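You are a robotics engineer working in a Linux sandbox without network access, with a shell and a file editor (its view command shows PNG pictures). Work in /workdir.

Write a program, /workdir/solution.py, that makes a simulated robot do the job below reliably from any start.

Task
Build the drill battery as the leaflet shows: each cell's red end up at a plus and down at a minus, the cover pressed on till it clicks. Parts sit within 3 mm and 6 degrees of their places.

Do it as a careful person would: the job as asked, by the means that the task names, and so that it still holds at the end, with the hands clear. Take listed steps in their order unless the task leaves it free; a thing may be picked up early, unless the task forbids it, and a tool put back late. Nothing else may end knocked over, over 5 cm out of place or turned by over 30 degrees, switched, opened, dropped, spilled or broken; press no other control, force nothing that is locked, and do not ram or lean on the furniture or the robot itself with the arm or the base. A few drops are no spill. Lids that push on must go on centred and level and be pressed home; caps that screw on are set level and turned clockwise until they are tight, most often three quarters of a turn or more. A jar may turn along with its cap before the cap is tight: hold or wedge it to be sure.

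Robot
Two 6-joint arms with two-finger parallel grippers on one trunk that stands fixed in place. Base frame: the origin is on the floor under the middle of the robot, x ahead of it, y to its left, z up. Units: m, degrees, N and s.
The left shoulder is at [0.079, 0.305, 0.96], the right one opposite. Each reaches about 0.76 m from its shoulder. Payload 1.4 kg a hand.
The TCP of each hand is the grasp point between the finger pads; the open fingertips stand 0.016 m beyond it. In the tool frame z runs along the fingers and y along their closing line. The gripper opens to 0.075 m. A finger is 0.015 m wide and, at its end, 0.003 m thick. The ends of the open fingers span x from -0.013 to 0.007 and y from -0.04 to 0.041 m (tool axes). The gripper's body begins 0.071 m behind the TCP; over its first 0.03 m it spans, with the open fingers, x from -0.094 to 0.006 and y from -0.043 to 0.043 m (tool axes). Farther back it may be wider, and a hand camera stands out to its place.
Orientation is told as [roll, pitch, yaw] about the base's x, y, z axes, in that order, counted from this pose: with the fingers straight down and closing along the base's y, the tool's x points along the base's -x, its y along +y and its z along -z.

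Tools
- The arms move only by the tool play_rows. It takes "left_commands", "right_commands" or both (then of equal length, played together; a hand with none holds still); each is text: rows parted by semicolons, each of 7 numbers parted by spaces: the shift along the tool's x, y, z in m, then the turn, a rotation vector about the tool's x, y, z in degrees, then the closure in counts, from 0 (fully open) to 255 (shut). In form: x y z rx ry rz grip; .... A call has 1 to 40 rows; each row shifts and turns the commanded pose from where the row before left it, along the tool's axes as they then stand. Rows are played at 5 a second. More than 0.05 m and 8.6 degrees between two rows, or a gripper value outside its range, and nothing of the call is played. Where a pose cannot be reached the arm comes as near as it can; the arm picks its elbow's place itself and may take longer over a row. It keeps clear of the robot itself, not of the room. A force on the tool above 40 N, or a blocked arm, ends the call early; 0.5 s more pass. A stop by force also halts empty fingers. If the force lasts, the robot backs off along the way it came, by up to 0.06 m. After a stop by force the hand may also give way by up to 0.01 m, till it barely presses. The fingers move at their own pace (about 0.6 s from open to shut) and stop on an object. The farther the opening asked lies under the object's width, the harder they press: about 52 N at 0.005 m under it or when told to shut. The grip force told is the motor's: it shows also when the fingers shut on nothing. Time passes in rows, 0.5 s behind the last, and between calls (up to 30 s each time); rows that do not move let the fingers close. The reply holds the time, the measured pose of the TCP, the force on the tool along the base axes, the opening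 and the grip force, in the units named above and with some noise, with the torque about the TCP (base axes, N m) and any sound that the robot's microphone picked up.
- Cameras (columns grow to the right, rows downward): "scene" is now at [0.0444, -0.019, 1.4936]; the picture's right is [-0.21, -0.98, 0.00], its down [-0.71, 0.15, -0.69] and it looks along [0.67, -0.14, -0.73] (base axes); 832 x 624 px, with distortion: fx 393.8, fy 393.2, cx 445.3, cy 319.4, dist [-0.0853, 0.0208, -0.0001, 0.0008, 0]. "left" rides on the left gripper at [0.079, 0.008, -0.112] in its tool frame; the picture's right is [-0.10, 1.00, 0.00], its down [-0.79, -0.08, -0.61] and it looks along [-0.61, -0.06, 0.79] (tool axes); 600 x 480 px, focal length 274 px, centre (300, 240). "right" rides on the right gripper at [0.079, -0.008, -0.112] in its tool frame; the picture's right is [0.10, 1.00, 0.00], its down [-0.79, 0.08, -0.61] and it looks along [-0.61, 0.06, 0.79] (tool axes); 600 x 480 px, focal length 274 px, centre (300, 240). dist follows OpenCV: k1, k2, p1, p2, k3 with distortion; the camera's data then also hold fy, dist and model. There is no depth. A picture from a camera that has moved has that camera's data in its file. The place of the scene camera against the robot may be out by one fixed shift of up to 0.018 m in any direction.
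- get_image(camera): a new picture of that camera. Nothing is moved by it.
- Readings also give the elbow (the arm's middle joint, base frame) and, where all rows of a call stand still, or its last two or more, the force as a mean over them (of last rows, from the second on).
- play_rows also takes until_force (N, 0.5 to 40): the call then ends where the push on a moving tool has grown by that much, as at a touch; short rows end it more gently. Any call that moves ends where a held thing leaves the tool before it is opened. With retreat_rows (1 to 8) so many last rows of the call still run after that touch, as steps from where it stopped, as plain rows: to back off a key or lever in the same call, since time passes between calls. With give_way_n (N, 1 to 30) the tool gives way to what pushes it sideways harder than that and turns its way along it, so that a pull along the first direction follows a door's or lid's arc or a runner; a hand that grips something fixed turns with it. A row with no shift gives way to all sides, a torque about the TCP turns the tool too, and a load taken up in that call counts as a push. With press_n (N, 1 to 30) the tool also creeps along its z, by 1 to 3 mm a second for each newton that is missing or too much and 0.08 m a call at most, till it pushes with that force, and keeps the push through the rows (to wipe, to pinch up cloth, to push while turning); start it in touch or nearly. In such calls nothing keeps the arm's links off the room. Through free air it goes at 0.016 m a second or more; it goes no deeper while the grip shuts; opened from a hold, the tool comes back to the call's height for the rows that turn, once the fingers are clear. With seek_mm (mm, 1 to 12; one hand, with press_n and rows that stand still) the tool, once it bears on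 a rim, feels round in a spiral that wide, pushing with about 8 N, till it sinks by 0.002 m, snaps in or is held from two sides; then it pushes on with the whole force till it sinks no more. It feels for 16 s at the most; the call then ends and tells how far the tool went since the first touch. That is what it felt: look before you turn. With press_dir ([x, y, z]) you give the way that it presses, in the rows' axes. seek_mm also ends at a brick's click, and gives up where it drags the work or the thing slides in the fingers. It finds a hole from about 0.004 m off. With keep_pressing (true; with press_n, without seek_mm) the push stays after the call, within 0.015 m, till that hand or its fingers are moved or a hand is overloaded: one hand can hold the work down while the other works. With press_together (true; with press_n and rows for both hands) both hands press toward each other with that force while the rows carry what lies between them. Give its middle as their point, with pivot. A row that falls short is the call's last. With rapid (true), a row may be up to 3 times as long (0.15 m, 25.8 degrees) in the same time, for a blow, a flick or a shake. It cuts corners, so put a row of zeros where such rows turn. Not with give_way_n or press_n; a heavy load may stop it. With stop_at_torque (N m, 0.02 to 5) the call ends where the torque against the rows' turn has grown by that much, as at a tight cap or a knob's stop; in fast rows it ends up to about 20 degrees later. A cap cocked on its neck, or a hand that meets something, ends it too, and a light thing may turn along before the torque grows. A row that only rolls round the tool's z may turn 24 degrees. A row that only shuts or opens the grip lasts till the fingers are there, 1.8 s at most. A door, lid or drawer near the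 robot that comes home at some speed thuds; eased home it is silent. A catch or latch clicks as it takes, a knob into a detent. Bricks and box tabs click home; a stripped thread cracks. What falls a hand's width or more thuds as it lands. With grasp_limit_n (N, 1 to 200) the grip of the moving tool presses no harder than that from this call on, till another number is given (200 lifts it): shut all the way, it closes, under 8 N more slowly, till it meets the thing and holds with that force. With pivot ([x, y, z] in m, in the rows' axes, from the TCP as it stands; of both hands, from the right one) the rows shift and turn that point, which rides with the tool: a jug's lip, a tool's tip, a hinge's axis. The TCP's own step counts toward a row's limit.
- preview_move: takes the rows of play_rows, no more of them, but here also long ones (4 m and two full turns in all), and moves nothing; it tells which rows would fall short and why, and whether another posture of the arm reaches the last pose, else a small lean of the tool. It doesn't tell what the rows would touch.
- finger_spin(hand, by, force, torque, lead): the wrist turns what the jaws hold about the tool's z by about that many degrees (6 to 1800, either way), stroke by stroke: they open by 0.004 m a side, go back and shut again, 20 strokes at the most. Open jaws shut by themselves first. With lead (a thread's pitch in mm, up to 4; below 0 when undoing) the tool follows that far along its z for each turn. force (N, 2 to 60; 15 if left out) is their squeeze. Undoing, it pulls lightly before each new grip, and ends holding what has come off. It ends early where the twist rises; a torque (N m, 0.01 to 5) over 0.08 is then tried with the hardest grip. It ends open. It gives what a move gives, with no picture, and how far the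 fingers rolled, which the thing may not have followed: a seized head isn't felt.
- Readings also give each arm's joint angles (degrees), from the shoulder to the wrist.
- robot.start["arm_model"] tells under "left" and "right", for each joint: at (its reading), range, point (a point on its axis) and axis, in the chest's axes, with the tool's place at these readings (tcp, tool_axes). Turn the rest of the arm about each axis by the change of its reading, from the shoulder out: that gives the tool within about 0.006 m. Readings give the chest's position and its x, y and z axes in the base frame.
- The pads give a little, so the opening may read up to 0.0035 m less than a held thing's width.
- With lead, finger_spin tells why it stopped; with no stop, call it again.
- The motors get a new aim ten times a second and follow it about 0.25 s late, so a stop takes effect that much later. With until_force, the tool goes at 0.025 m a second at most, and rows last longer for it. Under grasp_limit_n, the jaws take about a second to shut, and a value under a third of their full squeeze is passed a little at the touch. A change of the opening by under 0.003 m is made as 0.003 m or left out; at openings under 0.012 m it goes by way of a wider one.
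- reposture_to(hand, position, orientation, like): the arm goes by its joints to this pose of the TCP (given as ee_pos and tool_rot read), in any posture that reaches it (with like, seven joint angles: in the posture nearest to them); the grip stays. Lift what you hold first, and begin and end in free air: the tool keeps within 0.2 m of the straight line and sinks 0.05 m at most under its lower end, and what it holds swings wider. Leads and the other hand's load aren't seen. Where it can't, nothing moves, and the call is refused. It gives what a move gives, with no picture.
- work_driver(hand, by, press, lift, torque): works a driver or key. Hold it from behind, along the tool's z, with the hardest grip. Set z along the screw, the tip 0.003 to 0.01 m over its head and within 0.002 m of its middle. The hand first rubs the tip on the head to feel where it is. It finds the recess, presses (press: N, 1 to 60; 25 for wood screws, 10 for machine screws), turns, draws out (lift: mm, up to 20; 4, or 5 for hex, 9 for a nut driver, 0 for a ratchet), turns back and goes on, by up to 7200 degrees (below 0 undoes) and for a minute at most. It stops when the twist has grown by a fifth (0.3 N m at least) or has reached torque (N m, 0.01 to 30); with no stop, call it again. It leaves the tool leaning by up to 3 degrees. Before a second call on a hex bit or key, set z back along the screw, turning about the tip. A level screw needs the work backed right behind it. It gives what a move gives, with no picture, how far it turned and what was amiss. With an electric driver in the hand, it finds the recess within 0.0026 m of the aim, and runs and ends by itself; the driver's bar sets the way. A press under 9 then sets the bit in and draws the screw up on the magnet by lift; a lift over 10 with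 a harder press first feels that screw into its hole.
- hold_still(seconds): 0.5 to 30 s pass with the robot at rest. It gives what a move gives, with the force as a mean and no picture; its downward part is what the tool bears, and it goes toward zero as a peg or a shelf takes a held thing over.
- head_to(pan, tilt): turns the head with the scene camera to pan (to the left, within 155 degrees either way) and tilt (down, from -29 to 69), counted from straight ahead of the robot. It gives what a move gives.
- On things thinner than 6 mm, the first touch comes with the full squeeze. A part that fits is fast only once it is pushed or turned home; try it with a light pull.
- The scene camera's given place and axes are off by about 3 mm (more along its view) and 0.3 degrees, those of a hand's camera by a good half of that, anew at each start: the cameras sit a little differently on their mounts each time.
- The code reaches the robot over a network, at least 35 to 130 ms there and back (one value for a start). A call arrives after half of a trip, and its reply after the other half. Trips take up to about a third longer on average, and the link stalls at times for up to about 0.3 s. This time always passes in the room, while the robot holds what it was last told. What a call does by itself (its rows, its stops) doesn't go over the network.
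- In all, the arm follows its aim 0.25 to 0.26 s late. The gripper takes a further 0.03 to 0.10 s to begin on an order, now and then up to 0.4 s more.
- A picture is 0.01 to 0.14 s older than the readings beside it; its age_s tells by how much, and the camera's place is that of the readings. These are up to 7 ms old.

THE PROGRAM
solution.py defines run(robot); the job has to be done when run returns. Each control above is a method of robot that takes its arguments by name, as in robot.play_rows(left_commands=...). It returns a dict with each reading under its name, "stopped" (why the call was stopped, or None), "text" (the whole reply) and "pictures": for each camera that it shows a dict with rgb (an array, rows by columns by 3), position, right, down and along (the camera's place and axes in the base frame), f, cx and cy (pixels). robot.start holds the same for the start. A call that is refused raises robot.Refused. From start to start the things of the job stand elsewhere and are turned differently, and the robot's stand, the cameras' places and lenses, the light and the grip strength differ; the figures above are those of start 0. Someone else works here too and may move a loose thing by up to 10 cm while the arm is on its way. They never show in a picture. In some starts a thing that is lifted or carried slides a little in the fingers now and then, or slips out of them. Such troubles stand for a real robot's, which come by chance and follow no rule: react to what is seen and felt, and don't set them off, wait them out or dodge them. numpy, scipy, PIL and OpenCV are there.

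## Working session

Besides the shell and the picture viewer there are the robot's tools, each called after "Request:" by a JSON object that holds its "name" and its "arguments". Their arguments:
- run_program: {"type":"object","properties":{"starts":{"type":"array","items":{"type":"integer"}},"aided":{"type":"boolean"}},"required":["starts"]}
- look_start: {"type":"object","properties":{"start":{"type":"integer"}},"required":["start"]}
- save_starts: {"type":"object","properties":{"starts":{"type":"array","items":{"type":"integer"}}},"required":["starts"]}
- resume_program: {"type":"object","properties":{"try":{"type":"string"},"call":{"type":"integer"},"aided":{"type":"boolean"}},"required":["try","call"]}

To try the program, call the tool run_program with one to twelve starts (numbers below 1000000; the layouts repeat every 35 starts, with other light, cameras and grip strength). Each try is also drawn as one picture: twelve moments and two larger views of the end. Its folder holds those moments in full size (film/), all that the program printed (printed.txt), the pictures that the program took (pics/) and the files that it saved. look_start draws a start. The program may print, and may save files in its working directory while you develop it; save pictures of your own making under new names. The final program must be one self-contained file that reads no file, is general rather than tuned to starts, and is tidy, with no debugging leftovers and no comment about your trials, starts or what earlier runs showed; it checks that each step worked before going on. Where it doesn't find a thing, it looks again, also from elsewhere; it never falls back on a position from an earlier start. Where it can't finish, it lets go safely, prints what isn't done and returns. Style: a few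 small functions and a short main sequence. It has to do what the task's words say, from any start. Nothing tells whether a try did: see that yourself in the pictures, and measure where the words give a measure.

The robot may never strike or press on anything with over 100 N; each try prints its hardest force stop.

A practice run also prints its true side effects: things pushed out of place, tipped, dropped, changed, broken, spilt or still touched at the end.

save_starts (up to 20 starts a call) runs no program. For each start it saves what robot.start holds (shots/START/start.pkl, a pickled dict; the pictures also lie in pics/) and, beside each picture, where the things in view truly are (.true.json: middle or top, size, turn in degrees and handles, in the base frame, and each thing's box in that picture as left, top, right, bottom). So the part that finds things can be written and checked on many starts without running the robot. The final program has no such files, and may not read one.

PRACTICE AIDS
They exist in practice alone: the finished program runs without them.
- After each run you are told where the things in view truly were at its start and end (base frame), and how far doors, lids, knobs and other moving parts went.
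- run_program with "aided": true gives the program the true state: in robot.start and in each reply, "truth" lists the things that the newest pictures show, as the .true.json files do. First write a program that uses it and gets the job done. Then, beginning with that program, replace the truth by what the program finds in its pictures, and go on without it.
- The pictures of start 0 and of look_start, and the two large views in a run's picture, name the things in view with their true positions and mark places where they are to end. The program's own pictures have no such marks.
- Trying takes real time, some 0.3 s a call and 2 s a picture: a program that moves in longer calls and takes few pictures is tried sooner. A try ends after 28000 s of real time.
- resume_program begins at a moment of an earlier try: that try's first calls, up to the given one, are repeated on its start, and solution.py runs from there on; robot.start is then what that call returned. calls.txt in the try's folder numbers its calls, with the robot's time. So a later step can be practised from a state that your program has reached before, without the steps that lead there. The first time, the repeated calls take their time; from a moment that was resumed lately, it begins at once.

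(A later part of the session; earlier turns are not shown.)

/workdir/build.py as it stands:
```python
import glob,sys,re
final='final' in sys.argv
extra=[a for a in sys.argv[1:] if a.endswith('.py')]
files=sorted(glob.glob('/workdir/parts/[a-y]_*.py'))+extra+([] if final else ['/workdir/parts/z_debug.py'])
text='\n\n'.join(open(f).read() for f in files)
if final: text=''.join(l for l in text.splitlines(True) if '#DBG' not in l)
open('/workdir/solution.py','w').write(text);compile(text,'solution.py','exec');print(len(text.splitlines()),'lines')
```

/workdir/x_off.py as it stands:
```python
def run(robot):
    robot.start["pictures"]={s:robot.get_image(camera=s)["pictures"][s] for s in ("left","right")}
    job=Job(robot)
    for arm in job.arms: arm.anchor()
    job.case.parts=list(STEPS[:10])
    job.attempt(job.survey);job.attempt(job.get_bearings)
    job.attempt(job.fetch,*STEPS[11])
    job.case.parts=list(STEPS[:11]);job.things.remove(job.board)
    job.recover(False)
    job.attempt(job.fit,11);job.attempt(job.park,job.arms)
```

Request:
{"name": "run_program", "arguments": {"starts": [458,465,500,501,502,503,504,505]}}

```text
start 458: the program ran to its end; ended at 686 s after 419 calls; force stops 0; side effects: none; picture: runs/049_start458/film.png
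truly, at the start (base frame, m): battery case middle [0.584, -0.016, 0.771], turned 111.0 degrees; battery cell middle [0.483, 0.317, 0.761], turned 49.0 degrees; battery cell middle [0.514, 0.195, 0.765], turned 91.0 degrees; battery cell middle [0.515, 0.14, 0.765], turned 91.0 degrees; battery cell middle [0.742, 0.233, 0.761], turned -146.0 degrees; battery cell middle [0.642, 0.124, 0.761], turned -64.0 degrees; battery cell middle [0.494, -0.282, 0.765], turned 81.0 degrees; battery cell middle [0.388, -0.301, 0.761], turned 80.0 degrees; battery cell middle [0.477, -0.391, 0.765], turned 81.0 degrees; battery cell middle [0.554, -0.292, 0.765], turned 81.0 degrees; link board middle [0.427, 0.064, 0.765], turned 80.0 degrees; battery cover middle [0.42, -0.153, 0.77], turned -95.0 degrees; cell block middle [0.515, -0.341, 0.748], turned -99.0 degrees; small grindstone middle [0.49, 0.675, 0.748], turned -90.0 degrees; hand crank middle [0.59, 0.611, 0.79], turned 90.0 degrees; cell block middle [0.544, 0.196, 0.748], turned -89.0 degrees
truly, at the end (base frame, m): battery case middle [0.537, -0.125, 0.771], turned 46.0 degrees; battery cell middle [0.511, -0.169, 0.768], turned 26.0 degrees; battery cell middle [0.563, -0.115, 0.768], turned 29.0 degrees; battery cell middle [0.528, -0.151, 0.768], turned 59.0 degrees; battery cell middle [0.58, -0.097, 0.768], turned 154.0 degrees; battery cell middle [0.546, -0.133, 0.768], turned -142.0 degrees; battery cell middle [0.528, -0.116, 0.768], turned 129.0 degrees; battery cell middle [0.51, -0.134, 0.768], turned 126.0 degrees; battery cell middle [0.492, -0.152, 0.768], turned 172.0 degrees; battery cell middle [0.562, -0.079, 0.768], turned 94.0 degrees; battery cell middle [0.545, -0.098, 0.768], turned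 127.0 degrees; link board middle [0.537, -0.124, 0.815], turned 46.0 degrees; battery cover middle [0.537, -0.125, 0.796], turned 46.0 degrees; punch box middle [0.33, -0.64, 0.748], turned -4.0 degrees; brown mailer left inner wall middle [0.348, -0.742, 0.741], turned to -0.0 degrees (shut 90.0, open 0.0); brown mailer left wall top middle [0.348, -0.774, 0.741], turned to -0.0 degrees (shut 90.0, open 0.0)
truly, parts that move: brown mailer left inner wall turns from 90 (shut) to 0 (open) degrees: -0 at the start, -0 to -0 on the way, -0 at the end; brown mailer left wall top turns from 90 (shut) to 0 (open) degrees: -0 at the start, -0 to -0 on the way, -0 at the end

start 465: the program ran to its end; ended at 588 s after 366 calls; force stops 0; side effects: none; picture: runs/049_start465/film.png
truly, at the start (base frame, m): battery case middle [0.492, 0.082, 0.771], turned 6.0 degrees; battery cell middle [0.438, 0.347, 0.761], turned 163.0 degrees; battery cell middle [0.511, 0.322, 0.765], turned 91.0 degrees; battery cell middle [0.512, 0.267, 0.765], turned 91.0 degrees; battery cell middle [0.635, 0.434, 0.761], turned 1.0 degrees; battery cell middle [0.654, 0.305, 0.761], turned 24.0 degrees; battery cell middle [0.518, -0.15, 0.765], turned 93.0 degrees; battery cell middle [0.484, -0.221, 0.761], turned -119.0 degrees; battery cell middle [0.524, -0.26, 0.765], turned 93.0 degrees; battery cell middle [0.578, -0.147, 0.765], turned 93.0 degrees; battery cell middle [0.648, -0.203, 0.761], turned 88.0 degrees; link board middle [0.421, 0.223, 0.765], turned -86.0 degrees; battery cover middle [0.412, -0.082, 0.77], turned -97.0 degrees; punch box middle [0.33, -0.49, 0.748], turned -4.0 degrees; brown mailer left inner wall middle [0.348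, -0.592, 0.741], turned to -0.0 degrees (shut 90.0, open 0.0); brown mailer left wall top middle [0.348, -0.624, 0.741], turned to -0.0 degrees (shut 90.0, open 0.0)
truly, at the end (base frame, m): battery case middle [0.516, 0.089, 0.771], turned -89.0 degrees; link board middle [0.516, 0.089, 0.815], turned -90.0 degrees; battery cover middle [0.516, 0.089, 0.796], turned -90.0 degrees; punch box middle [0.33, -0.49, 0.748], turned -4.0 degrees; brown mailer left inner wall middle [0.348, -0.592, 0.741], turned to -0.0 degrees (shut 90.0, open 0.0); brown mailer left wall top middle [0.348, -0.624, 0.741], turned to -0.0 degrees (shut 90.0, open 0.0); brown mailer left front ear middle [0.273, -0.67, 0.741], turned to -0.0 degrees (shut 90.0, open 0.0); brown mailer left outer wall middle [0.348, -0.657, 0.741], turned to -0.0 degrees (shut 90.0, open 0.0); brown mailer left back ear middle [0.423, -0.67, 0.741], turned to 0.0 degrees (shut 90.0, open 0.0); brown mailer front wall middle [0.271, -0.765, 0.741], turned to 0.0 degrees (shut 90.0, open 0.0); brown mailer middle [0.348, -0.765, 0.741], turned -90.0 degrees; brown mailer left lid wing middle [0.5, -0.677, 0.741], turned to 0.0 degrees (shut 90.0, open 0.0); cell block middle [0.541, 0.322, 0.748], turned -89.0 degrees; brown mailer back wall middle [0.425, -0.765, 0.741], turned to -0.0 degrees (shut 90.0, open 0.0)
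truly, parts that move: brown mailer left inner wall turns from 90 (shut) to 0 (open) degrees: -0 at the start, -0 to -0 on the way, -0 at the end; brown mailer left wall top turns from 90 (shut) to 0 (open) degrees: -0 at the start, -0 to -0 on the way, -0 at the end; brown mailer left front ear turns from 90 (shut) to 0 (open) degrees: -0 at the start, -0 to -0 on the way, -0 at the end; brown mailer left outer wall turns from 90 (shut) to 0 (open) degrees: -0 at the start, -0 to -0 on the way, -0 at the end; brown mailer left back ear turns from 90 (shut) to 0 (open) degrees: 0 at the start, 0 to 0 on the way, 0 at the end; brown mailer front wall turns from 90 (shut) to 0 (open) degrees: 0 at the start, 0 to 0 on the way, 0 at the end; brown mailer left lid wing turns from 90 (shut) to 0 (open) degrees: 0 at the start, 0 to 0 on the way, 0 at the end; brown mailer back wall turns from 90 (shut) to 0 (open) degrees: -0 at the start, -0 to -0 on the way, -0 at the end

start 500: the program ran to its end; ended at 615 s after 381 calls; force stops 0; side effects: none; picture: runs/049_start500/film.png
truly, at the start (base frame, m): battery case middle [0.492, 0.082, 0.771], turned 6.0 degrees; battery cell middle [0.438, 0.347, 0.761], turned 163.0 degrees; battery cell middle [0.511, 0.322, 0.765], turned 91.0 degrees; battery cell middle [0.512, 0.267, 0.765], turned 91.0 degrees; battery cell middle [0.635, 0.434, 0.761], turned 1.0 degrees; battery cell middle [0.654, 0.305, 0.761], turned 24.0 degrees; battery cell middle [0.518, -0.15, 0.765], turned 93.0 degrees; battery cell middle [0.485, -0.221, 0.761], turned -119.0 degrees; battery cell middle [0.524, -0.26, 0.765], turned 93.0 degrees; battery cell middle [0.578, -0.147, 0.765], turned 93.0 degrees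; battery cell middle [0.648, -0.202, 0.761], turned 88.0 degrees; link board middle [0.421, 0.223, 0.765], turned -86.0 degrees; battery cover middle [0.412, -0.081, 0.77], turned -97.0 degrees; punch box middle [0.33, -0.49, 0.748], turned -4.0 degrees; brown mailer left inner wall middle [0.348, -0.592, 0.741], turned to -0.0 degrees (shut 90.0, open 0.0); brown mailer left wall top middle [0.348, -0.624, 0.741], turned to -0.0 degrees (shut 90.0, open 0.0)
truly, at the end (base frame, m): battery case middle [0.515, 0.09, 0.771], turned -89.0 degrees; link board middle [0.514, 0.09, 0.815], turned -89.0 degrees; battery cover middle [0.515, 0.09, 0.796], turned -89.0 degrees; punch box middle [0.33, -0.49, 0.748], turned -4.0 degrees; brown mailer left inner wall middle [0.348, -0.592, 0.741], turned to -0.0 degrees (shut 90.0, open 0.0); brown mailer left wall top middle [0.348, -0.624, 0.741], turned to -0.0 degrees (shut 90.0, open 0.0); brown mailer left front ear middle [0.273, -0.669, 0.741], turned to -0.0 degrees (shut 90.0, open 0.0); brown mailer left outer wall middle [0.348, -0.657, 0.741], turned to -0.0 degrees (shut 90.0, open 0.0); brown mailer left back ear middle [0.424, -0.669, 0.741], turned to 0.0 degrees (shut 90.0, open 0.0); brown mailer front wall middle [0.272, -0.765, 0.741], turned to 0.0 degrees (shut 90.0, open 0.0); brown mailer middle [0.348, -0.765, 0.741], turned -90.0 degrees; brown mailer left lid wing middle [0.5, -0.677, 0.741], turned to 0.0 degrees (shut 90.0, open 0.0); cell block middle [0.54, 0.323, 0.748], turned -89.0 degrees; brown mailer back wall middle [0.425, -0.765, 0.741], turned to -0.0 degrees (shut 90.0, open 0.0)
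truly, parts that move: brown mailer left inner wall turns from 90 (shut) to 0 (open) degrees: -0 at the start, -0 to -0 on the way, -0 at the end; brown mailer left wall top turns from 90 (shut) to 0 (open) degrees: -0 at the start, -0 to -0 on the way, -0 at the end; brown mailer left front ear turns from 90 (shut) to 0 (open) degrees: -0 at the start, -0 to -0 on the way, -0 at the end; brown mailer left outer wall turns from 90 (shut) to 0 (open) degrees: -0 at the start, -0 to -0 on the way, -0 at the end; brown mailer left back ear turns from 90 (shut) to 0 (open) degrees: 0 at the start, 0 to 0 on the way, 0 at the end; brown mailer front wall turns from 90 (shut) to 0 (open) degrees: 0 at the start, 0 to 0 on the way, 0 at the end; brown mailer left lid wing turns from 90 (shut) to 0 (open) degrees: 0 at the start, 0 to 0 on the way, 0 at the end; brown mailer back wall turns from 90 (shut) to 0 (open) degrees: -0 at the start, -0 to -0 on the way, -0 at the end

start 501: the program ran to its end; ended at 575 s after 365 calls; force stops 0; side effects: none; picture: runs/049_start501/film.png
truly, at the start (base frame, m): battery case middle [0.573, -0.105, 0.771], turned -177.0 degrees; battery cell middle [0.592, 0.346, 0.761], turned -119.0 degrees; battery cell middle [0.514, 0.225, 0.765], turned 88.0 degrees; battery cell middle [0.513, 0.171, 0.765], turned 88.0 degrees; battery cell middle [0.576, 0.278, 0.765], turned 88.0 degrees; battery cell middle [0.652, 0.175, 0.761], turned 76.0 degrees; battery cell middle [0.529, -0.247, 0.765], turned 77.0 degrees; battery cell middle [0.516, -0.3, 0.765], turned 77.0 degrees; battery cell middle [0.504, -0.354, 0.765], turned 77.0 degrees; battery cell middle [0.587, -0.26, 0.765], turned 77.0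 degrees; battery cell middle [0.696, -0.29, 0.761], turned -51.0 degrees; link board middle [0.427, 0.22, 0.765], turned -95.0 degrees; battery cover middle [0.406, -0.147, 0.77], turned 99.0 degrees; cell block middle [0.546, -0.307, 0.748], turned -103.0 degrees; cell block middle [0.544, 0.225, 0.748], turned -92.0 degrees; hand crank middle [0.59, 0.661, 0.79], turned 90.0 degrees
truly, at the end (base frame, m): battery case middle [0.514, -0.042, 0.771], turned 108.0 degrees; battery cell middle [0.526, -0.038, 0.768], turned -151.0 degrees; battery cell middle [0.487, 0.002, 0.768], turned 33.0 degrees; battery cell middle [0.519, -0.015, 0.768], turned 74.0 degrees; battery cell middle [0.495, -0.022, 0.768], turned 12.0 degrees; battery cell middle [0.511, 0.009, 0.768], turned 64.0 degrees; battery cell middle [0.503, -0.046, 0.768], turned 173.0 degrees; battery cell middle [0.51, -0.07, 0.768], turned 157.0 degrees; battery cell middle [0.518, -0.094, 0.768], turned 65.0 degrees; battery cell middle [0.534, -0.063, 0.768], turned 139.0 degrees; battery cell middle [0.542, -0.086, 0.768], turned -19.0 degrees; link board middle [0.514, -0.042, 0.815], turned 108.0 degrees; battery cover middle [0.514, -0.042, 0.796], turned 107.0 degrees; punch box middle [0.33, -0.59, 0.748], turned -4.0 degrees; brown mailer left inner wall middle [0.348, -0.692, 0.741], turned to -0.0 degrees (shut 90.0, open 0.0); brown mailer left wall top middle [0.348, -0.724, 0.741], turned to -0.0 degrees (shut 90.0, open 0.0)
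truly, parts that move: brown mailer left inner wall turns from 90 (shut) to 0 (open) degrees: -0 at the start, -0 to -0 on the way, -0 at the end; brown mailer left wall top turns from 90 (shut) to 0 (open) degrees: -0 at the start, -0 to -0 on the way, -0 at the end; brown mailer left front ear turns from 90 (shut) to 0 (open) degrees: -0 at the start, -0 to -0 on the way, -0 at the end; brown mailer left outer wall turns from 90 (shut) to 0 (open) degrees: -0 at the start, -0 to -0 on the way, -0 at the end

start 502: the program ran to its end; ended at 586 s after 354 calls; force stops 0; side effects: none; picture: runs/049_start502/film.png
truly, at the start (base frame, m): battery case middle [0.446, -0.071, 0.771], turned -13.0 degrees; battery cell middle [0.44, 0.308, 0.761], turned -37.0 degrees; battery cell middle [0.467, 0.173, 0.765], turned 94.0 degrees; battery cell middle [0.471, 0.118, 0.765], turned 94.0 degrees; battery cell middle [0.371, 0.309, 0.761], turned 40.0 degrees; battery cell middle [0.639, 0.181, 0.761], turned -122.0 degrees; battery cell middle [0.465, -0.303, 0.765], turned 89.0 degrees; battery cell middle [0.464, -0.358, 0.765], turned 89.0 degrees; battery cell middle [0.463, -0.413, 0.765], turned 89.0 degrees; battery cell middle [0.525, -0.305, 0.765], turned 89.0 degrees; battery cell middle [0.511, -0.242, 0.761], turned -16.0 degrees; link board middle [0.381, 0.157, 0.765], turned -78.0 degrees; battery cover middle [0.355, -0.233, 0.77], turned 90.0 degrees; cell block middle [0.494, -0.359, 0.748], turned -91.0 degrees; cell block middle [0.497, 0.175, 0.748], turned -86.0 degrees; small grindstone middle [0.44, 0.675, 0.748], turned -90.0 degrees
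truly, at the end (base frame, m): battery case middle [0.466, -0.064, 0.771], turned 91.0 degrees; battery cell middle [0.479, -0.089, 0.768], turned 64.0 degrees; battery cell middle [0.478, -0.039, 0.768], turned 65.0 degrees; battery cell middle [0.478, -0.064, 0.768], turned -5.0 degrees; battery cell middle [0.477, -0.015, 0.768], turned -163.0 degrees; battery cell middle [0.452, -0.015, 0.768], turned 148.0 degrees; battery cell middle [0.453, -0.04, 0.768], turned 76.0 degrees; link board middle [0.466, -0.064, 0.815], turned 91.0 degrees; battery cover middle [0.466, -0.064, 0.796], turned 91.0 degrees; punch box middle [0.28, -0.64, 0.748], turned -4.0 degrees; brown mailer left inner wall middle [0.298, -0.742, 0.741], turned to -0.0 degrees (shut 90.0, open 0.0); small grindstone middle [0.44, 0.675, 0.748], turned -90.0 degrees; brown mailer left wall top middle [0.298, -0.774, 0.741], turned to -0.0 degrees (shut 90.0, open 0.0); cell block middle [0.493, -0.359, 0.748], turned -91.0 degrees; hand crank middle [0.54, 0.611, 0.79], turned 90.0 degrees; brown mailer left outer wall middle [0.298, -0.807, 0.741], turned to -0.0 degrees (shut 90.0, open 0.0)
truly, parts that move: brown mailer left front ear turns from 90 (shut) to 0 (open) degrees: -0 at the start, -0 to -0 on the way, -0 at the end; brown mailer left inner wall turns from 90 (shut) to 0 (open) degrees: -0 at the start, -0 to -0 on the way, -0 at the end; brown mailer left wall top turns from 90 (shut) to 0 (open) degrees: -0 at the start, -0 to -0 on the way, -0 at the end; brown mailer left outer wall turns from 90 (shut) to 0 (open) degrees: -0 at the start, -0 to -0 on the way, -0 at the end

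start 503: the program ran to its end; ended at 621 s after 387 calls; force stops 0; side effects: none; picture: runs/049_start503/film.png
truly, at the start (base frame, m): battery case middle [0.538, 0.068, 0.771], turned -112.0 degrees; battery cell middle [0.37, 0.441, 0.761], turned 94.0 degrees; battery cell middle [0.475, 0.33, 0.765], turned 90.0 degrees; battery cell middle [0.475, 0.275, 0.765], turned 90.0 degrees; battery cell middle [0.535, 0.33, 0.765], turned 90.0 degrees; battery cell middle [0.458, -0.106, 0.765], turned 89.0 degrees; battery cell middle [0.457, -0.161, 0.765], turned 89.0 degrees; battery cell middle [0.455, -0.216, 0.765], turned 89.0 degrees; battery cell middle [0.518, -0.108, 0.765], turned 89.0 degrees; battery cell middle [0.578, -0.091, 0.761], turned -138.0 degrees; link board middle [0.382, 0.185, 0.765], turned 69.0 degrees; battery cover middle [0.36, -0.067, 0.77], turned 76.0 degrees; punch box middle [0.28, -0.49, 0.748], turned -4.0 degrees; cell block middle [0.505, 0.33, 0.748], turned -90.0 degrees; brown mailer left inner wall middle [0.298, -0.592, 0.741], turned to -0.0 degrees (shut 90.0, open 0.0); brown mailer left wall top middle [0.298, -0.624, 0.741], turned to -0.0 degrees (shut 90.0, open 0.0)
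truly, at the end (base frame, m): battery case middle [0.471, 0.086, 0.771], turned 91.0 degrees; link board middle [0.47, 0.086, 0.815], turned 91.0 degrees; battery cover middle [0.471, 0.086, 0.796], turned 91.0 degrees; punch box middle [0.28, -0.49, 0.748], turned -4.0 degrees; brown mailer left inner wall middle [0.298, -0.592, 0.741], turned to -0.0 degrees (shut 90.0, open 0.0); brown mailer left wall top middle [0.298, -0.624, 0.741], turned to -0.0 degrees (shut 90.0, open 0.0); brown mailer left front ear middle [0.223, -0.67, 0.741], turned to -0.0 degrees (shut 90.0, open 0.0); brown mailer left outer wall middle [0.298, -0.657, 0.741], turned to -0.0 degrees (shut 90.0, open 0.0); brown mailer left back ear middle [0.373, -0.67, 0.741], turned to 0.0 degrees (shut 90.0, open 0.0); brown mailer front wall middle [0.221, -0.765, 0.741], turned to 0.0 degrees (shut 90.0, open 0.0); brown mailer middle [0.298, -0.765, 0.741], turned -90.0 degrees; brown mailer left lid wing middle [0.45, -0.677, 0.741], turned to 0.0 degrees (shut 90.0, open 0.0); cell block middle [0.505, 0.33, 0.748], turned -90.0 degrees; brown mailer back wall middle [0.375, -0.765, 0.741], turned to -0.0 degrees (shut 90.0, open 0.0)
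truly, parts that move: brown mailer left inner wall turns from 90 (shut) to 0 (open) degrees: -0 at the start, -0 to -0 on the way, -0 at the end; brown mailer left wall top turns from 90 (shut) to 0 (open) degrees: -0 at the start, -0 to -0 on the way, -0 at the end; brown mailer left outer wall turns from 90 (shut) to 0 (open) degrees: -0 at the start, -0 to -0 on the way, -0 at the end; brown mailer left front ear turns from 90 (shut) to 0 (open) degrees: -0 at the start, -0 to -0 on the way, -0 at the end; brown mailer left back ear turns from 90 (shut) to 0 (open) degrees: 0 at the start, 0 to 0 on the way, 0 at the end; brown mailer front wall turns from 90 (shut) to 0 (open) degrees: 0 at the start, 0 to 0 on the way, 0 at the end; brown mailer left lid wing turns from 90 (shut) to 0 (open) degrees: 0 at the start, 0 to 0 on the way, 0 at the end; brown mailer back wall turns from 90 (shut) to 0 (open) degrees: -0 at the start, -0 to -0 on the way, -0 at the end

start 504: the program ran to its end; ended at 679 s after 369 calls; force stops 0; side effects: none; picture: runs/049_start504/film.png
truly, at the start (base frame, m): battery case middle [0.433, -0.066, 0.771], turned -118.0 degrees; battery cell middle [0.291, 0.1, 0.761], turned -24.0 degrees; battery cell middle [0.375, 0.13, 0.765], turned 90.0 degrees; battery cell middle [0.375, 0.075, 0.765], turned 90.0 degrees; battery cell middle [0.328, 0.249, 0.761], turned 71.0 degrees; battery cell middle [0.651, 0.094, 0.761], turned -45.0 degrees; battery cell middle [0.367, -0.351, 0.765], turned 93.0 degrees; battery cell middle [0.37, -0.406, 0.765], turned 93.0 degrees; battery cell middle [0.373, -0.461, 0.765], turned 93.0 degrees; battery cell middle [0.427, -0.348, 0.765], turned 93.0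 degrees; battery cell middle [0.488, -0.312, 0.761], turned -7.0 degrees; link board middle [0.283, -0.146, 0.765], turned -75.0 degrees; battery cover middle [0.274, -0.349, 0.77], turned -93.0 degrees; cell block middle [0.4, -0.404, 0.748], turned -87.0 degrees; cell block middle [0.405, 0.13, 0.748], turned -90.0 degrees; punch box middle [0.18, -0.69, 0.748], turned -4.0 degrees
truly, at the end (base frame, m): battery case middle [0.369, -0.18, 0.771], turned -72.0 degrees; battery cell middle [0.388, -0.2, 0.768], turned -151.0 degrees; battery cell middle [0.365, -0.207, 0.768], turned -16.0 degrees; battery cell middle [0.349, -0.16, 0.768], turned 108.0 degrees; battery cell middle [0.357, -0.183, 0.768], turned 10.0 degrees; battery cell middle [0.373, -0.231, 0.768], turned -104.0 degrees; battery cell middle [0.38, -0.176, 0.768], turned 29.0 degrees; battery cell middle [0.373, -0.152, 0.768], turned 47.0 degrees; battery cell middle [0.365, -0.128, 0.768], turned 81.0 degrees; battery cell middle [0.397, -0.224, 0.768], turned -164.0 degrees; battery cell middle [0.342, -0.136, 0.768], turned 56.0 degrees; link board middle [0.369, -0.179, 0.815], turned -72.0 degrees; battery cover middle [0.369, -0.18, 0.796], turned -72.0 degrees; small grindstone middle [0.34, 0.625, 0.748], turned -90.0 degrees; cell block middle [0.399, -0.404, 0.748], turned -87.0 degrees; hand crank middle [0.44, 0.561, 0.79], turned 90.0 degrees
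truly, parts that move: brown mailer left inner wall turns from 90 (shut) to 0 (open) degrees: -0 at the start, -0 to -0 on the way, -0 at the end

start 505: the program ran to its end; ended at 655 s after 369 calls; force stops 0; side effects: none; picture: runs/049_start505/film.png
truly, at the start (base frame, m): battery case middle [0.409, 0.051, 0.771], turned 124.0 degrees; battery cell middle [0.274, 0.321, 0.761], turned 57.0 degrees; battery cell middle [0.375, 0.23, 0.765], turned 90.0 degrees; battery cell middle [0.375, 0.175, 0.765], turned 90.0 degrees; battery cell middle [0.327, 0.344, 0.761], turned -27.0 degrees; battery cell middle [0.539, 0.307, 0.761], turned -80.0 degrees; battery cell middle [0.383, -0.191, 0.765], turned 92.0 degrees; battery cell middle [0.385, -0.246, 0.765], turned 92.0 degrees; battery cell middle [0.386, -0.301, 0.765], turned 92.0 degrees; battery cell middle [0.443, -0.189, 0.765], turned 92.0 degrees; battery cell middle [0.533, -0.273, 0.761], turned -155.0 degrees; link board middle [0.254, 0.098, 0.765], turned -86.0 degrees; battery cover middle [0.287, -0.139, 0.77], turned -78.0 degrees; cell block middle [0.405, 0.23, 0.748], turned -90.0 degrees; cell block middle [0.415, -0.245, 0.748], turned -88.0 degrees; leaflet middle [0.621, 0.016, 0.873], turned -86.0 degrees
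truly, at the end (base frame, m): battery case middle [0.41, 0.051, 0.771], turned 124.0 degrees; battery cell middle [0.385, 0.065, 0.768], turned -27.0 degrees; battery cell middle [0.427, 0.002, 0.768], turned 69.0 degrees; battery cell middle [0.399, 0.044, 0.768], turned 54.0 degrees; battery cell middle [0.413, 0.024, 0.768], turned -96.0 degrees; battery cell middle [0.371, 0.085, 0.768], turned -175.0 degrees; link board middle [0.41, 0.051, 0.815], turned 124.0 degrees; battery cover middle [0.41, 0.051, 0.796], turned 124.0 degrees; punch box middle [0.18, -0.59, 0.748], turned -4.0 degrees; brown mailer left inner wall middle [0.198, -0.692, 0.741], turned to -0.0 degrees (shut 90.0, open 0.0); brown mailer left wall top middle [0.198, -0.724, 0.741], turned to -0.0 degrees (shut 90.0, open 0.0); hand crank middle [0.44, 0.661, 0.79], turned 90.0 degrees; brown mailer left outer wall middle [0.198, -0.757, 0.741], turned to -0.0 degrees (shut 90.0, open 0.0); small grindstone middle [0.34, 0.725, 0.748], turned -90.0 degrees; brown mailer left back ear middle [0.274, -0.769, 0.741], turned to 0.0 degrees (shut 90.0, open 0.0); brown mailer left front ear middle [0.123, -0.769, 0.741], turned to -0.0 degrees (shut 90.0, open 0.0)
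truly, parts that move: brown mailer left inner wall turns from 90 (shut) to 0 (open) degrees: -0 at the start, -0 to -0 on the way, -0 at the end; brown mailer left wall top turns from 90 (shut) to 0 (open) degrees: -0 at the start, -0 to -0 on the way, -0 at the end; brown mailer left back ear turns from 90 (shut) to 0 (open) degrees: 0 at the start, 0 to 0 on the way, 0 at the end; brown mailer left outer wall turns from 90 (shut) to 0 (open) degrees: -0 at the start, -0 to -0 on the way, -0 at the end; brown mailer left front ear turns from 90 (shut) to 0 (open) degrees: -0 at the start, -0 to -0 on the way, -0 at the end
```

```bash
cd /workdir; for r in runs/049_*; do echo == $r; cat $r/printed.txt | head -5; grep -E "SETBACK|STUCK|BLOCKED|came off|felt|snap|click" $r/notes.txt | cut -c1-220; done; echo; grep -n "take cover\|take battery cover" runs/049_start458/notes.txt; tail -60 runs/049_start458/notes.txt | cut -c1-200
```

```text
== runs/049_start458
[182 293] edge 0.0258 BLOCKED [ 0.6 -1.2 23.6 -0.5 -1.  -0. ] [0.4, -2.3, 4.7]
[184 299] felt [ 25.   -5.4  25.8  -3.1 -10.3   1.2]
[184 299] STUCK [ 25.   -5.4  25.8  -3.1 -10.3   1.2]
[184 299] SETBACK the cell with its red end up does not go in
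[415 671] TEXT None ['heard: snap']
== runs/049_start465
[327 528] edge 0.009 BLOCKED [ 0.5 -1.2  7.5 -0.7 -0.2  0.1] [0.4, -0.8, 7.7]
[328 531] felt [-0.1  0.9 -0.2 -0.3 -0.2  0.2]
[362 576] TEXT None ['heard: snap']
== runs/049_start500
[167 284] SETBACK the cell with its red end up is not where it was
[377 604] TEXT None ['heard: snap']
== runs/049_start501
[240 386] edge 0.0258 BLOCKED [-1.   0.5 24.8 -0.1  0.3  0.1] [-0.8, 0.3, 7.0]
[241 391] felt [ 0.9 -1.1  5.5 -0.3 -0.9  0.1]
[361 564] TEXT None ['heard: snap']
== runs/049_start502
[348 569] edge 0.008 BLOCKED [-1.3  1.2  6.2  0.6 -0.1  0.1] [0.8, 0.4, 5.5]
[349 571] felt [-0.3 -0.4  0.9  0.2 -0.1  0.1]
[350 574] TEXT None ['heard: snap']
== runs/049_start503
[190 329] SETBACK the cell with its red end up is not where it was
[383 608] TEXT None ['heard: snap']
== runs/049_start504
[151 267] edge 0.0258 BLOCKED [-0.5  0.5 20.9  0.8  0.5 -1.5] [-0.2, 1.2, 6.4]
[153 287] felt [-0.4 -0.6 -3.8  0.   1.3 -1.1]
[246 444] edge 0.0258 BLOCKED [-2.4  1.1 22.5  0.1  0.4 -0.2] [-0.4, -1.6, 11.3]
[248 462] felt [ 3.9 -2.6 22.9 -1.5 -7.4  0.4]
[248 462] STUCK [ 3.9 -2.6 22.9 -1.5 -7.4  0.4]
[248 462] SETBACK the cell with its red end down does not go in
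[266 501] edge 0.0258 BLOCKED [-1.6 -1.2 23.1 -0.9 -0.4 -0.7] [-2.1, -0.6, 10.9]
[267 505] felt [ 2.6 -0.5  4.5 -0.8 -1.4 -0.9]
[363 654] edge 0.008 BLOCKED [-0.2 -1.4  6.7 -1.3  0.3  0.1] [-1.4, 1.2, 8.2]
[364 665] felt [ 0.8  0.2  1.1 -1.9  0.5 -0.2]
[365 667] TEXT None ['heard: snap']
== runs/049_start505
[315 533] SETBACK the cover cannot be brought to its place in this grip
[320 546] came off? [0.41 0.86]
[320 546] SETBACK the cover cannot be brought to its place in this grip
[322 556] came off? [0.44 0.87]
[365 641] TEXT None ['heard: snap']

419:[381 622] == take cover right cost 1.8 0.032 tilt 0 [ 419.6 -154.5  740.    -0.    -0.   -94.5] [ 538.9 -120.4  764.    -0.1    0.1   45.4]
[370 611] held  board 0.54 [ 0.1 -0.2 -0.2  0.2  0.   0. ]
[370 611] sight case 0.58 [-0.   1.   0.7 -0.   0.   0. ]
[370 611] aim [-0.7  0.3 -5.8  0.4  0.6  0.1]
[374 615] held  board 0.53 [ 0. -0. -0. -0. -0.  0.]
[374 615] sight case 0.54 [-0.6 -1.9 -0.4 -0.  -0.  -0.3]
[374 615] aim [ 0.   1.6 -1.7  0.5  0.2  0.2]
[376 616] held  board 0.53 [-0.  0.  0.  0.  0. -0.]
[376 616] sight case 0.59 [ 0.   0.5 -0.5 -0.  -0.   0.1]
[376 616] aim [-0.4 -0.2 -1.5  0.2  0.3 -0.2]
[378 620] edge 0.009 OK [ 0.5  0.8  1.1  0.3  0.2 -0.1] [1.8, 1.0, 5.2]
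[381 622] rough 0.83
[381 622] sight case 0.51 [0.9 1.3 1.3 0.2 0.2 0. ]
[381 622] inspect  board [0.82 0.49 0.24 0.34]
[381 622] == take cover right cost 1.8 0.032 tilt 0 [ 419.6 -154.5  740.    -0.    -0.   -94.5] [ 538.9 -120.4  764.    -0.1    0.1   45.4]
[381 622] travel right arch 3 tries 2 gap 0.023 [22. 40. 78. 62. 90. 30.]
[383 629] rough 0.75
[383 629] sight cover 0.88 [-4.7  0.3  0.9  0.2  0.  -0.7]
[385 630] rough 0.73
[385 630] sight cover 0.88 [ 0.  -1.1 -0.4 -0.2 -0.1  0. ]
[386 632] reach [-2.  -0.4 -0.2  0.1 -0.1  0. ]
[386 632] grasp [-2.  -0.4 -0.2  0.1 -0.1  0. ]
[387 634] width 0.0312
[389 636] held cover 0.65 [ 0.3  0.2  0.2 -0.2 -0.3 -0.1]
[389 636] travel right arch 6 tries 3 gap 0.021 [  28.   44.   56.   80.   90. -104.]
[391 643] held cover 0.67 [-0.   0.1 -0.1  0.   0.   0. ]
[391 643] rough 0.85
[391 643] sight case 0.77 [-0.1 -5.7  1.1  0.5 -0.   0.2]
[391 643] travel right arch 0 tries 1 gap 0.011 [  23.   49.   50.   82.   90. -109.]
[393 646] held cover 0.59 [-0.  0.  0.  0.  0. -0.]
[393 646] sight case 0.39 [-1.1 -0.4 -0.8 -0.  -0.   0. ]
[395 650] held cover 0.56 [ 0. -0. -0. -0. -0.  0.]
[395 650] sight case 0.40 [ 0.5  0.7  0.3 -0.  -0.   0.1]
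[395 650] aim [-2.9  1.8 -4.3  0.3  0.7  0.2]
[398 653] held cover 0.63 [-0. -0. -0. -0. -0. -0.]
[398 653] sight case 0.39 [-0.2  0.3 -0.8  0.  -0.   0.1]
[398 653] aim [ 0.1  0.3 -1.4 -0.1 -0.1 -0.1]
[400 656] edge 0.0394 OK [-1.5  1.9 29.5  0.2  0.4 -0.1] [4.8, 2.3, 2.0]
[401 656] held cover 0.64 [ 0. -0. -0. -0. -0. -0.]
[401 656] sight case 0.39 [ 0.7  0.8  1.  -0.  -0.   0. ]
[401 656] aim [-3.8  1.7 -2.8  0.5  0.9 -0.1]
[403 657] held cover 0.67 [0. 0. 0. 0. 0. 0.]
[403 657] sight case 0.38 [ 0.2 -0.3  0.5 -0.  -0.   0. ]
[403 657] aim [-1.6  0.8 -2.8  0.3  0.5 -0.1]
[405 660] edge 0.0264 OK [-2.   1.8 15.6  0.4  0.6 -0.1] [0.4, 0.5, 2.9]
[406 660] held cover 0.72 [-0. -0. -0. -0. -0. -0.]
[406 660] sight case 0.50 [-0.3  1.1 -0.8 -0.  -0.  -0. ]
[406 660] aim [-3.3  1.4  3.4  0.6  1.1 -0.2]
[410 664] held cover 0.72 [ 0.  -0.   0.1 -0.   0.2  0.1]
[410 664] sight case 0.57 [ 0.  -0.6  0.2 -0.  -0.  -0.1]
[410 664] aim [-1.3  0.8 -1.4  0.6  1.2  0.4]
[412 665] held cover 0.71 [ 0. -0.  0. -0.  0.  0.]
[412 665] sight case 0.56 [ 0.3  0.3  0.1 -0.  -0.   0. ]
[412 665] aim [-1.1  0.4 -2.4  0.5  1.   0. ]
[414 668] edge 0.008 OK [-0.1  0.3  1.5  0.4  0.9  0.2] [3.6, 1.8, 5.7]
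[415 671] TEXT None ['heard: snap']
[415 671] push 16 [-2.2  0.6  0.1  0.4  1.2 -0.1] [-12.9, -6.3, -3.3] [0.02, -0.29, 0.01]
[418 674] rough 0.81
[418 674] sight case 0.72 [-1.7 -1.7  0.1 -0.7  0.  -0. ]
[418 674] inspect cover [0.79 0.46 0.51 0.09]
[418 674] travel right arch 0 tries 1 gap 0.010 [-50.  -5. 103.  72.  90.   0.]
```

```bash
cd /workdir && grep -n -B14 -A22 "SETBACK the cover cannot" runs/049_start505/notes.txt | cut -c1-200 | head -70; echo ------; grep -B6 -A8 "SETBACK" runs/049_start500/notes.txt | cut -c1-260; echo -----; grep -B6 -A8 "SETBACK" runs/049_start503/notes.txt | cut -c1-260; echo ----; grep -B22 -A14 "SETBACK" runs/049_start458/notes.txt | cut -c1-220
```

```text
339-[304 514] edge 0.009 OK [0.2 1.3 0.9 0.2 1.2 0. ] [0.4, -0.6, 4.8]
340-[307 516] rough 0.88
341-[307 516] sight case 0.53 [0.5 0.8 0.4 0.  0.2 0. ]
342-[307 516] inspect  board [0.88 0.57 0.22 0.28]
343-[307 516] == take cover left cost 1.6 0.032 tilt 5 [ 302.9 -130.6  740.     0.     0.   -78.8] [423.2  58.3 764.6   0.2  -0.1 123.1]
344-[307 516] travel left arch 3 tries 2 gap 0.024 [60. 51. 57. 69. 95. 69.]
345-[309 527] rough 0.73
346-[309 527] sight cover 0.86 [ 1.6 -0.4  3.   0.2 -0.5 -0.3]
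347-[311 528] rough 0.68
348-[311 528] sight cover 0.81 [-0.4  0.6  0.1  0.   0.1  0.1]
349-[312 530] reach [ 0.7 -0.2 -0.6  0.   0.3 -0.2]
350-[312 530] grasp [ 0.7 -0.2 -0.6  0.   0.3 -0.2]
351-[313 531] width 0.0312
352-[315 533] held cover 0.69 [-6.4 -4.2 -9.4 -4.3  6.7 -0.1]
353:[315 533] SETBACK the cover cannot be brought to its place in this grip
354-[317 537] travel left arch 0 tries 1 gap 0.034 [-50.  -5. 103.  72.  90.   0.]
355-[320 546] came off? [0.41 0.86]
356-[320 546] chart case 0.86 [422.6  65.3 743.    0.    0.  124.2]
357-[320 546] survey 0 [('case', [423.0, 65.0]), ('eaflet', [539.0, 23.0]), ('mat', [420.0, -0.0]), (' block', [429.0, -234.0]), (' block', [418.0, 245.0])]
358:[320 546] SETBACK the cover cannot be brought to its place in this grip
359-[322 556] came off? [0.44 0.87]
360-[322 556] chart case 0.87 [423.   63.7 743.    0.    0.  124.2]
361-[322 556] survey 0 [('case', [423.0, 64.0]), ('eaflet', [540.0, 21.0]), ('mat', [419.0, -4.0]), (' block', [430.0, -233.0]), (' block', [417.0, 244.0])]
362-[323 567] travel left arch 0 tries 1 gap 0.022 [ 50.  29.  92.  50.  82. -12.]
363-[325 574] held cover 0.66 [ 3.5  1.7  1.7  1.6 -3.6  0.6]
364-[327 578] set down [ 1.  -0.9  0.8 -0.1 -0.2  0.1]
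365-[329 581] == take cover right cost 0.9 0.032 tilt 30 [ 288.2   -1.4  743.8   -0.4    0.1 -150.7] [423.   63.7 763.6   0.    0.  124.2]
366-[329 581] travel left arch 0 tries 1 gap 0.027 [-50.  -5. 103.  72.  90.   0.]
367-[331 589] travel right arch 0 tries 1 gap 0.043 [ 44.  24. 101.  49.  61. -72.]
368-[333 597] wide 0.5162621251657401 0.4999455923959751 [-6.2  2.7 -0.1 -0.1  0.4 -0.4]
369-[333 597] rough 0.52
370-[333 597] sight cover 0.66 [-3.9 -2.2 -2.3 -0.1  1.1  1.3]
371-[335 600] wide 0.5060412989336135 0.4864065037786802 [-1.1  4.7  0.  -0.   0.   0. ]
372-[335 600] rough 0.51
373-[335 600] sight cover 0.65 [-0.5  1.3 -0.2  0.2 -0.1 -0.1]
374-[336 602] reach [ 1.2  1.1  0.5  0.   0.1 -0. ]
375-[336 602] grasp [ 1.2  1.1  0.5  0.   0.1 -0. ]
376-[337 603] width 0.0314
377-[339 604] held cover 0.65 [ 1.3  0.1 -0.2 -0.2 -0.  -0. ]
378-[339 604] travel right arch 10 tries 4 gap 0.021 [42. 42. 62. 49. 94.  8.]
379-[341 609] held cover 0.81 [-0.  -0.1 -0.1 -0.2  0.  -0.1]
380-[341 609] rough 0.85
------
[163 271] inspect d down [0.83 0.48 0.55 0.48]
[163 271] == take cell with its red end up left cost 1.6 0.022 tilt 30 [659.3 313.  742.   -0.    0.    0. ] [509.9 147.7 763.8  -0.1  -0.1  31.9]
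[163 271] travel right arch 0 tries 1 gap 0.036 [-50.  -5. 103.  72.  90.   0.]
[165 279] travel left arch 0 tries 1 gap 0.031 [-0. 60. 47. 42. 89. -1.]
[167 284] free 0.04 against 0.01, lean 106
[167 284] sight end up 0.01 [-0.3  0.5 -0.3 -0.  -0.   0. ]
[167 284] SETBACK the cell with its red end up is not where it was
[169 288] travel left arch 0 tries 1 gap 0.037 [-50.  -5. 103.  72.  90.   0.]
[172 295] chart case 0.86 [524.2  96.1 743.    0.    0.  -88.8]
[172 295] chart link board 0.87 [429.  232.5 740.    0.    0.  -86. ]
[172 295] chart cover 0.71 [420.3 -77.4 740.   -0.   -0.  -98.2]
[172 295] survey 0 [('case', [524.0, 96.0]), (' board', [429.0, 232.0]), ('cover', [420.0, -77.0]), ('eaflet', [692.0, 65.0]), ('mat', [567.0, 93.0]), (' block', [559.0, -199.0]), (' block', [549.0, 333.0]), ('end up', [653.0, -197.0]), ('end up', [638.0, 370.
[172 295] == take cell with its red end up left cost 1.6 0.022 tilt 30 [638.4 370.4 742.    0.    0.   30. ] [510.8 145.8 762.8   0.    0.   31.2]
[173 302] travel left arch 0 tries 1 gap 0.046 [ -4.  56.  53.  42. 102.  22.]
[175 307] sight end up 0.79 [ 1.6 -0.5 -1.   0.  -0.  -0. ]
-----
[186 316] inspect d down [0.85 0.54 0.52 0.51]
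[186 316] == take cell with its red end up left cost 1.3 0.022 tilt 15 [536.2 333.9 742.   -0.    0.    0. ] [479.2  39.9 763.3  -0.2   0.3  14.4]
[186 316] travel right arch 0 tries 1 gap 0.040 [-50.  -5. 103.  72.  90.   0.]
[188 325] travel left arch 0 tries 1 gap 0.047 [-4. 45. 71. 48. 88. -5.]
[190 329] free 0.21 against 0.01, lean 132
[190 329] sight end up 0.01 [ 0.9 -0.   0.6  0.   0.   0. ]
[190 329] SETBACK the cell with its red end up is not where it was
[192 333] travel left arch 0 tries 1 gap 0.054 [-50.  -5. 103.  72.  90.   0.]
[195 339] chart case 0.82 [469.4  90.4 743.    0.    0.   89.8]
[195 339] chart link board 0.89 [381.4 188.9 740.    0.    0.   69.7]
[195 339] chart cover 0.74 [359.5 -64.2 740.    0.    0.   75.1]
[195 339] survey 0 [('case', [469.0, 90.0]), (' board', [381.0, 189.0]), ('cover', [359.0, -64.0]), ('eaflet', [623.0, 91.0]), ('mat', [504.0, 88.0]), (' block', [483.0, -159.0]), (' block', [504.0, 333.0]), ('end up', [605.0, 363.0]), ('end up', [571.0, -87.0
[195 339] == take cell with its red end up right cost 1.3 0.022 tilt 25 [ 454.7 -157.9  742.     0.     0.    15. ] [481.6  40.4 762.8   0.    0.   14.8]
[196 347] travel right arch 0 tries 1 gap 0.046 [ 21.  23. 108.  22.  93.  -1.]
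[198 352] sight end up 0.82 [ 2.  -0.3 -1.1 -0.1  0.1  0. ]
----
[168 270] travel left arch 0 tries 1 gap 0.018 [ 49.  59.  53.  21. 102.  12.]
[170 277] swung 0.58 against 0.49
[170 277] held end up 0.58 [-1.7  0.1 -0.4  0.1  2.5 -0. ]
[170 277] rough 0.79
[170 277] sight case 0.54 [ 0.3 -2.1  3.6  0.2  0.3  1.2]
[172 281] held end up 0.56 [ 0.  -0.   0.  -0.  -0.1  0. ]
[172 281] sight case 0.54 [-0.4 -0.6  2.5  0.   0.1 -0. ]
[172 281] aim [-3.   1.4 -3.1  0.   0.5  0.1]
[174 284] held end up 0.57 [ 0.  -0.  -0.   0.  -0.1  0. ]
[174 284] sight case 0.52 [ 1.2  0.3 -1.6  0.  -0.   0.1]
[174 284] aim [-0.6 -0.1 -1.9 -0.3 -0.2  0.3]
[176 288] edge 0.043 OK [-4.5  0.6 31.  -0.1  0.1  0.2] [1.1, -1.6, 3.8]
[177 288] held end up 0.54 [ 0.  -0.1  0.  -0.  -0.1  0. ]
[177 288] sight case 0.49 [ 0.1  1.  -0.9 -0.  -0.1  0. ]
[177 288] aim [-3.4  0.8  1.2 -0.1  0.5  0.2]
[180 290] held end up 0.55 [-0.  -0.   0.  -0.1 -0.1  0. ]
[180 290] sight case 0.47 [ 0.5 -0.5  0.9 -0.   0.   0.2]
[180 290] aim [-1.1  0.3 -3.5 -0.2 -0.   0. ]
[182 293] edge 0.0258 BLOCKED [ 0.6 -1.2 23.6 -0.5 -1.  -0. ] [0.4, -2.3, 4.7]
[183 298] TEXT None ['the left tool went since the first touch: [0.0082, -0.004, -0.0012]']
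[184 299] felt [ 25.   -5.4  25.8  -3.1 -10.3   1.2]
[184 299] STUCK [ 25.   -5.4  25.8  -3.1 -10.3   1.2]
[184 299] SETBACK the cell with its red end up does not go in
[186 303] travel left arch 0 tries 1 gap 0.041 [-50.  -5. 103.  72.  90.   0.]
[189 312] chart case 0.75 [ 538.4 -124.3  743.     0.     0.    46. ]
[189 312] chart link board 0.85 [428.6  65.6 740.    0.    0.   79.6]
[189 312] chart cover 0.73 [ 419.6 -154.5  740.    -0.    -0.   -94.5]
[189 312] survey 0 [('case', [538.0, -124.0]), (' board', [429.0, 66.0]), ('cover', [420.0, -154.0]), ('eaflet', [687.0, -67.0]), ('mat', [562.0, -65.0]), (' block', [513.0, -342.0]), (' block', [545.0, 200.0]), ('end up
[190 319] travel left arch 0 tries 1 gap 0.018 [ 49.  59.  54.  19. 104.  13.]
[192 328] swung 0.35 against 0.27
[192 328] held end up 0.35 [-8.9  0.   1.3 -0.  13.6  0. ]
[192 328] rough 0.79
[192 328] sight case 0.52 [-0.5  0.6 -0.3 -0.2  0.2 -0.2]
[194 331] held end up 0.33 [ 0.   0.   0.1  0.   0.  -0. ]
[194 331] sight case 0.38 [-1.   2.2  1.   0.  -0.  -0. ]
[194 331] aim [ -2.3   4.2 -10.    0.5   1.5   0.3]
[197 334] held end up 0.27 [-0.  0.  0. -0.  0.  0.]
```

```bash
cd /workdir && grep -n -B2 "take link board" runs/049_start501/notes.txt | cut -c1-160; python build.py x_off.py
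```

```text
330-[295 460] sight case 0.60 [-0.2 -0.3  1.1  0.1  0.1 -0.1]
331-[295 460] inspect end up [0.76 0.33 0.63 0.49]
332:[295 460] == take link board left cost 0.8 0.021 tilt 5 [421.6 218.2 740.   -0.   -0.  -93.3] [423.4 101.9 743.    0.    0.  150. ]
--
343-[305 477] held  board 0.59 [-0.   0.1 -0.  -0.  -0.2 -0.1]
344-[307 481] set down [-1.5 -0.1 -0.3 -0.1  0.1 -0.1]
345:[309 484] == take link board right cost 0.5 0.021 tilt 25 [424.7 101.2 742.7  -0.2  -0.1 150. ] [510.6 -44.5 788.9  -0.2  -0.1 108.1]
1610 lines
```

Request:
{"name": "resume_program", "arguments": {"try": "049_start501", "call": 295}}

```text
start 501: the program ran to its end; ended at 682 s after 109 calls; force stops 0; side effects: none; picture: runs/050_start501/film.png
truly, at the start (base frame, m): battery case middle [0.573, -0.105, 0.771], turned -177.0 degrees; battery cell middle [0.592, 0.346, 0.761], turned -119.0 degrees; battery cell middle [0.514, 0.225, 0.765], turned 88.0 degrees; battery cell middle [0.513, 0.171, 0.765], turned 88.0 degrees; battery cell middle [0.576, 0.278, 0.765], turned 88.0 degrees; battery cell middle [0.652, 0.175, 0.761], turned 76.0 degrees; battery cell middle [0.529, -0.247, 0.765], turned 77.0 degrees; battery cell middle [0.516, -0.3, 0.765], turned 77.0 degrees; battery cell middle [0.504, -0.354, 0.765], turned 77.0 degrees; battery cell middle [0.587, -0.26, 0.765], turned 77.0 degrees; battery cell middle [0.696, -0.29, 0.761], turned -51.0 degrees; link board middle [0.427, 0.22, 0.765], turned -95.0 degrees; battery cover middle [0.406, -0.147, 0.77], turned 99.0 degrees; cell block middle [0.546, -0.307, 0.748], turned -103.0 degrees; cell block middle [0.544, 0.225, 0.748], turned -92.0 degrees; hand crank middle [0.59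, 0.661, 0.79], turned 90.0 degrees
truly, at the end (base frame, m): battery case middle [0.515, -0.042, 0.771], turned 108.0 degrees; battery cell middle [0.526, -0.038, 0.768], turned -151.0 degrees; battery cell middle [0.487, 0.002, 0.768], turned 33.0 degrees; battery cell middle [0.519, -0.014, 0.768], turned 74.0 degrees; battery cell middle [0.495, -0.022, 0.768], turned 12.0 degrees; battery cell middle [0.511, 0.009, 0.768], turned 64.0 degrees; battery cell middle [0.503, -0.046, 0.768], turned 173.0 degrees; battery cell middle [0.51, -0.07, 0.768], turned 157.0 degrees; battery cell middle [0.518, -0.094, 0.768], turned 65.0 degrees; battery cell middle [0.535, -0.063, 0.768], turned 139.0 degrees; battery cell middle [0.542, -0.086, 0.768], turned -19.0 degrees; link board middle [0.514, -0.042, 0.815], turned 108.0 degrees; battery cover middle [0.515, -0.042, 0.796], turned 108.0 degrees; punch box middle [0.33, -0.59, 0.748], turned -4.0 degrees; brown mailer left inner wall middle [0.348, -0.692, 0.741], turned to -0.0 degrees (shut 90.0, open 0.0); brown mailer left wall top middle [0.348, -0.724, 0.741], turned to -0.0 degrees (shut 90.0, open 0.0)
truly, parts that move: brown mailer left inner wall turns from 90 (shut) to 0 (open) degrees: -0 at the start, -0 to -0 on the way, -0 at the end; brown mailer left wall top turns from 90 (shut) to 0 (open) degrees: -0 at the start, -0 to -0 on the way, -0 at the end; brown mailer left outer wall turns from 90 (shut) to 0 (open) degrees: -0 at the start, -0 to -0 on the way, -0 at the end
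```

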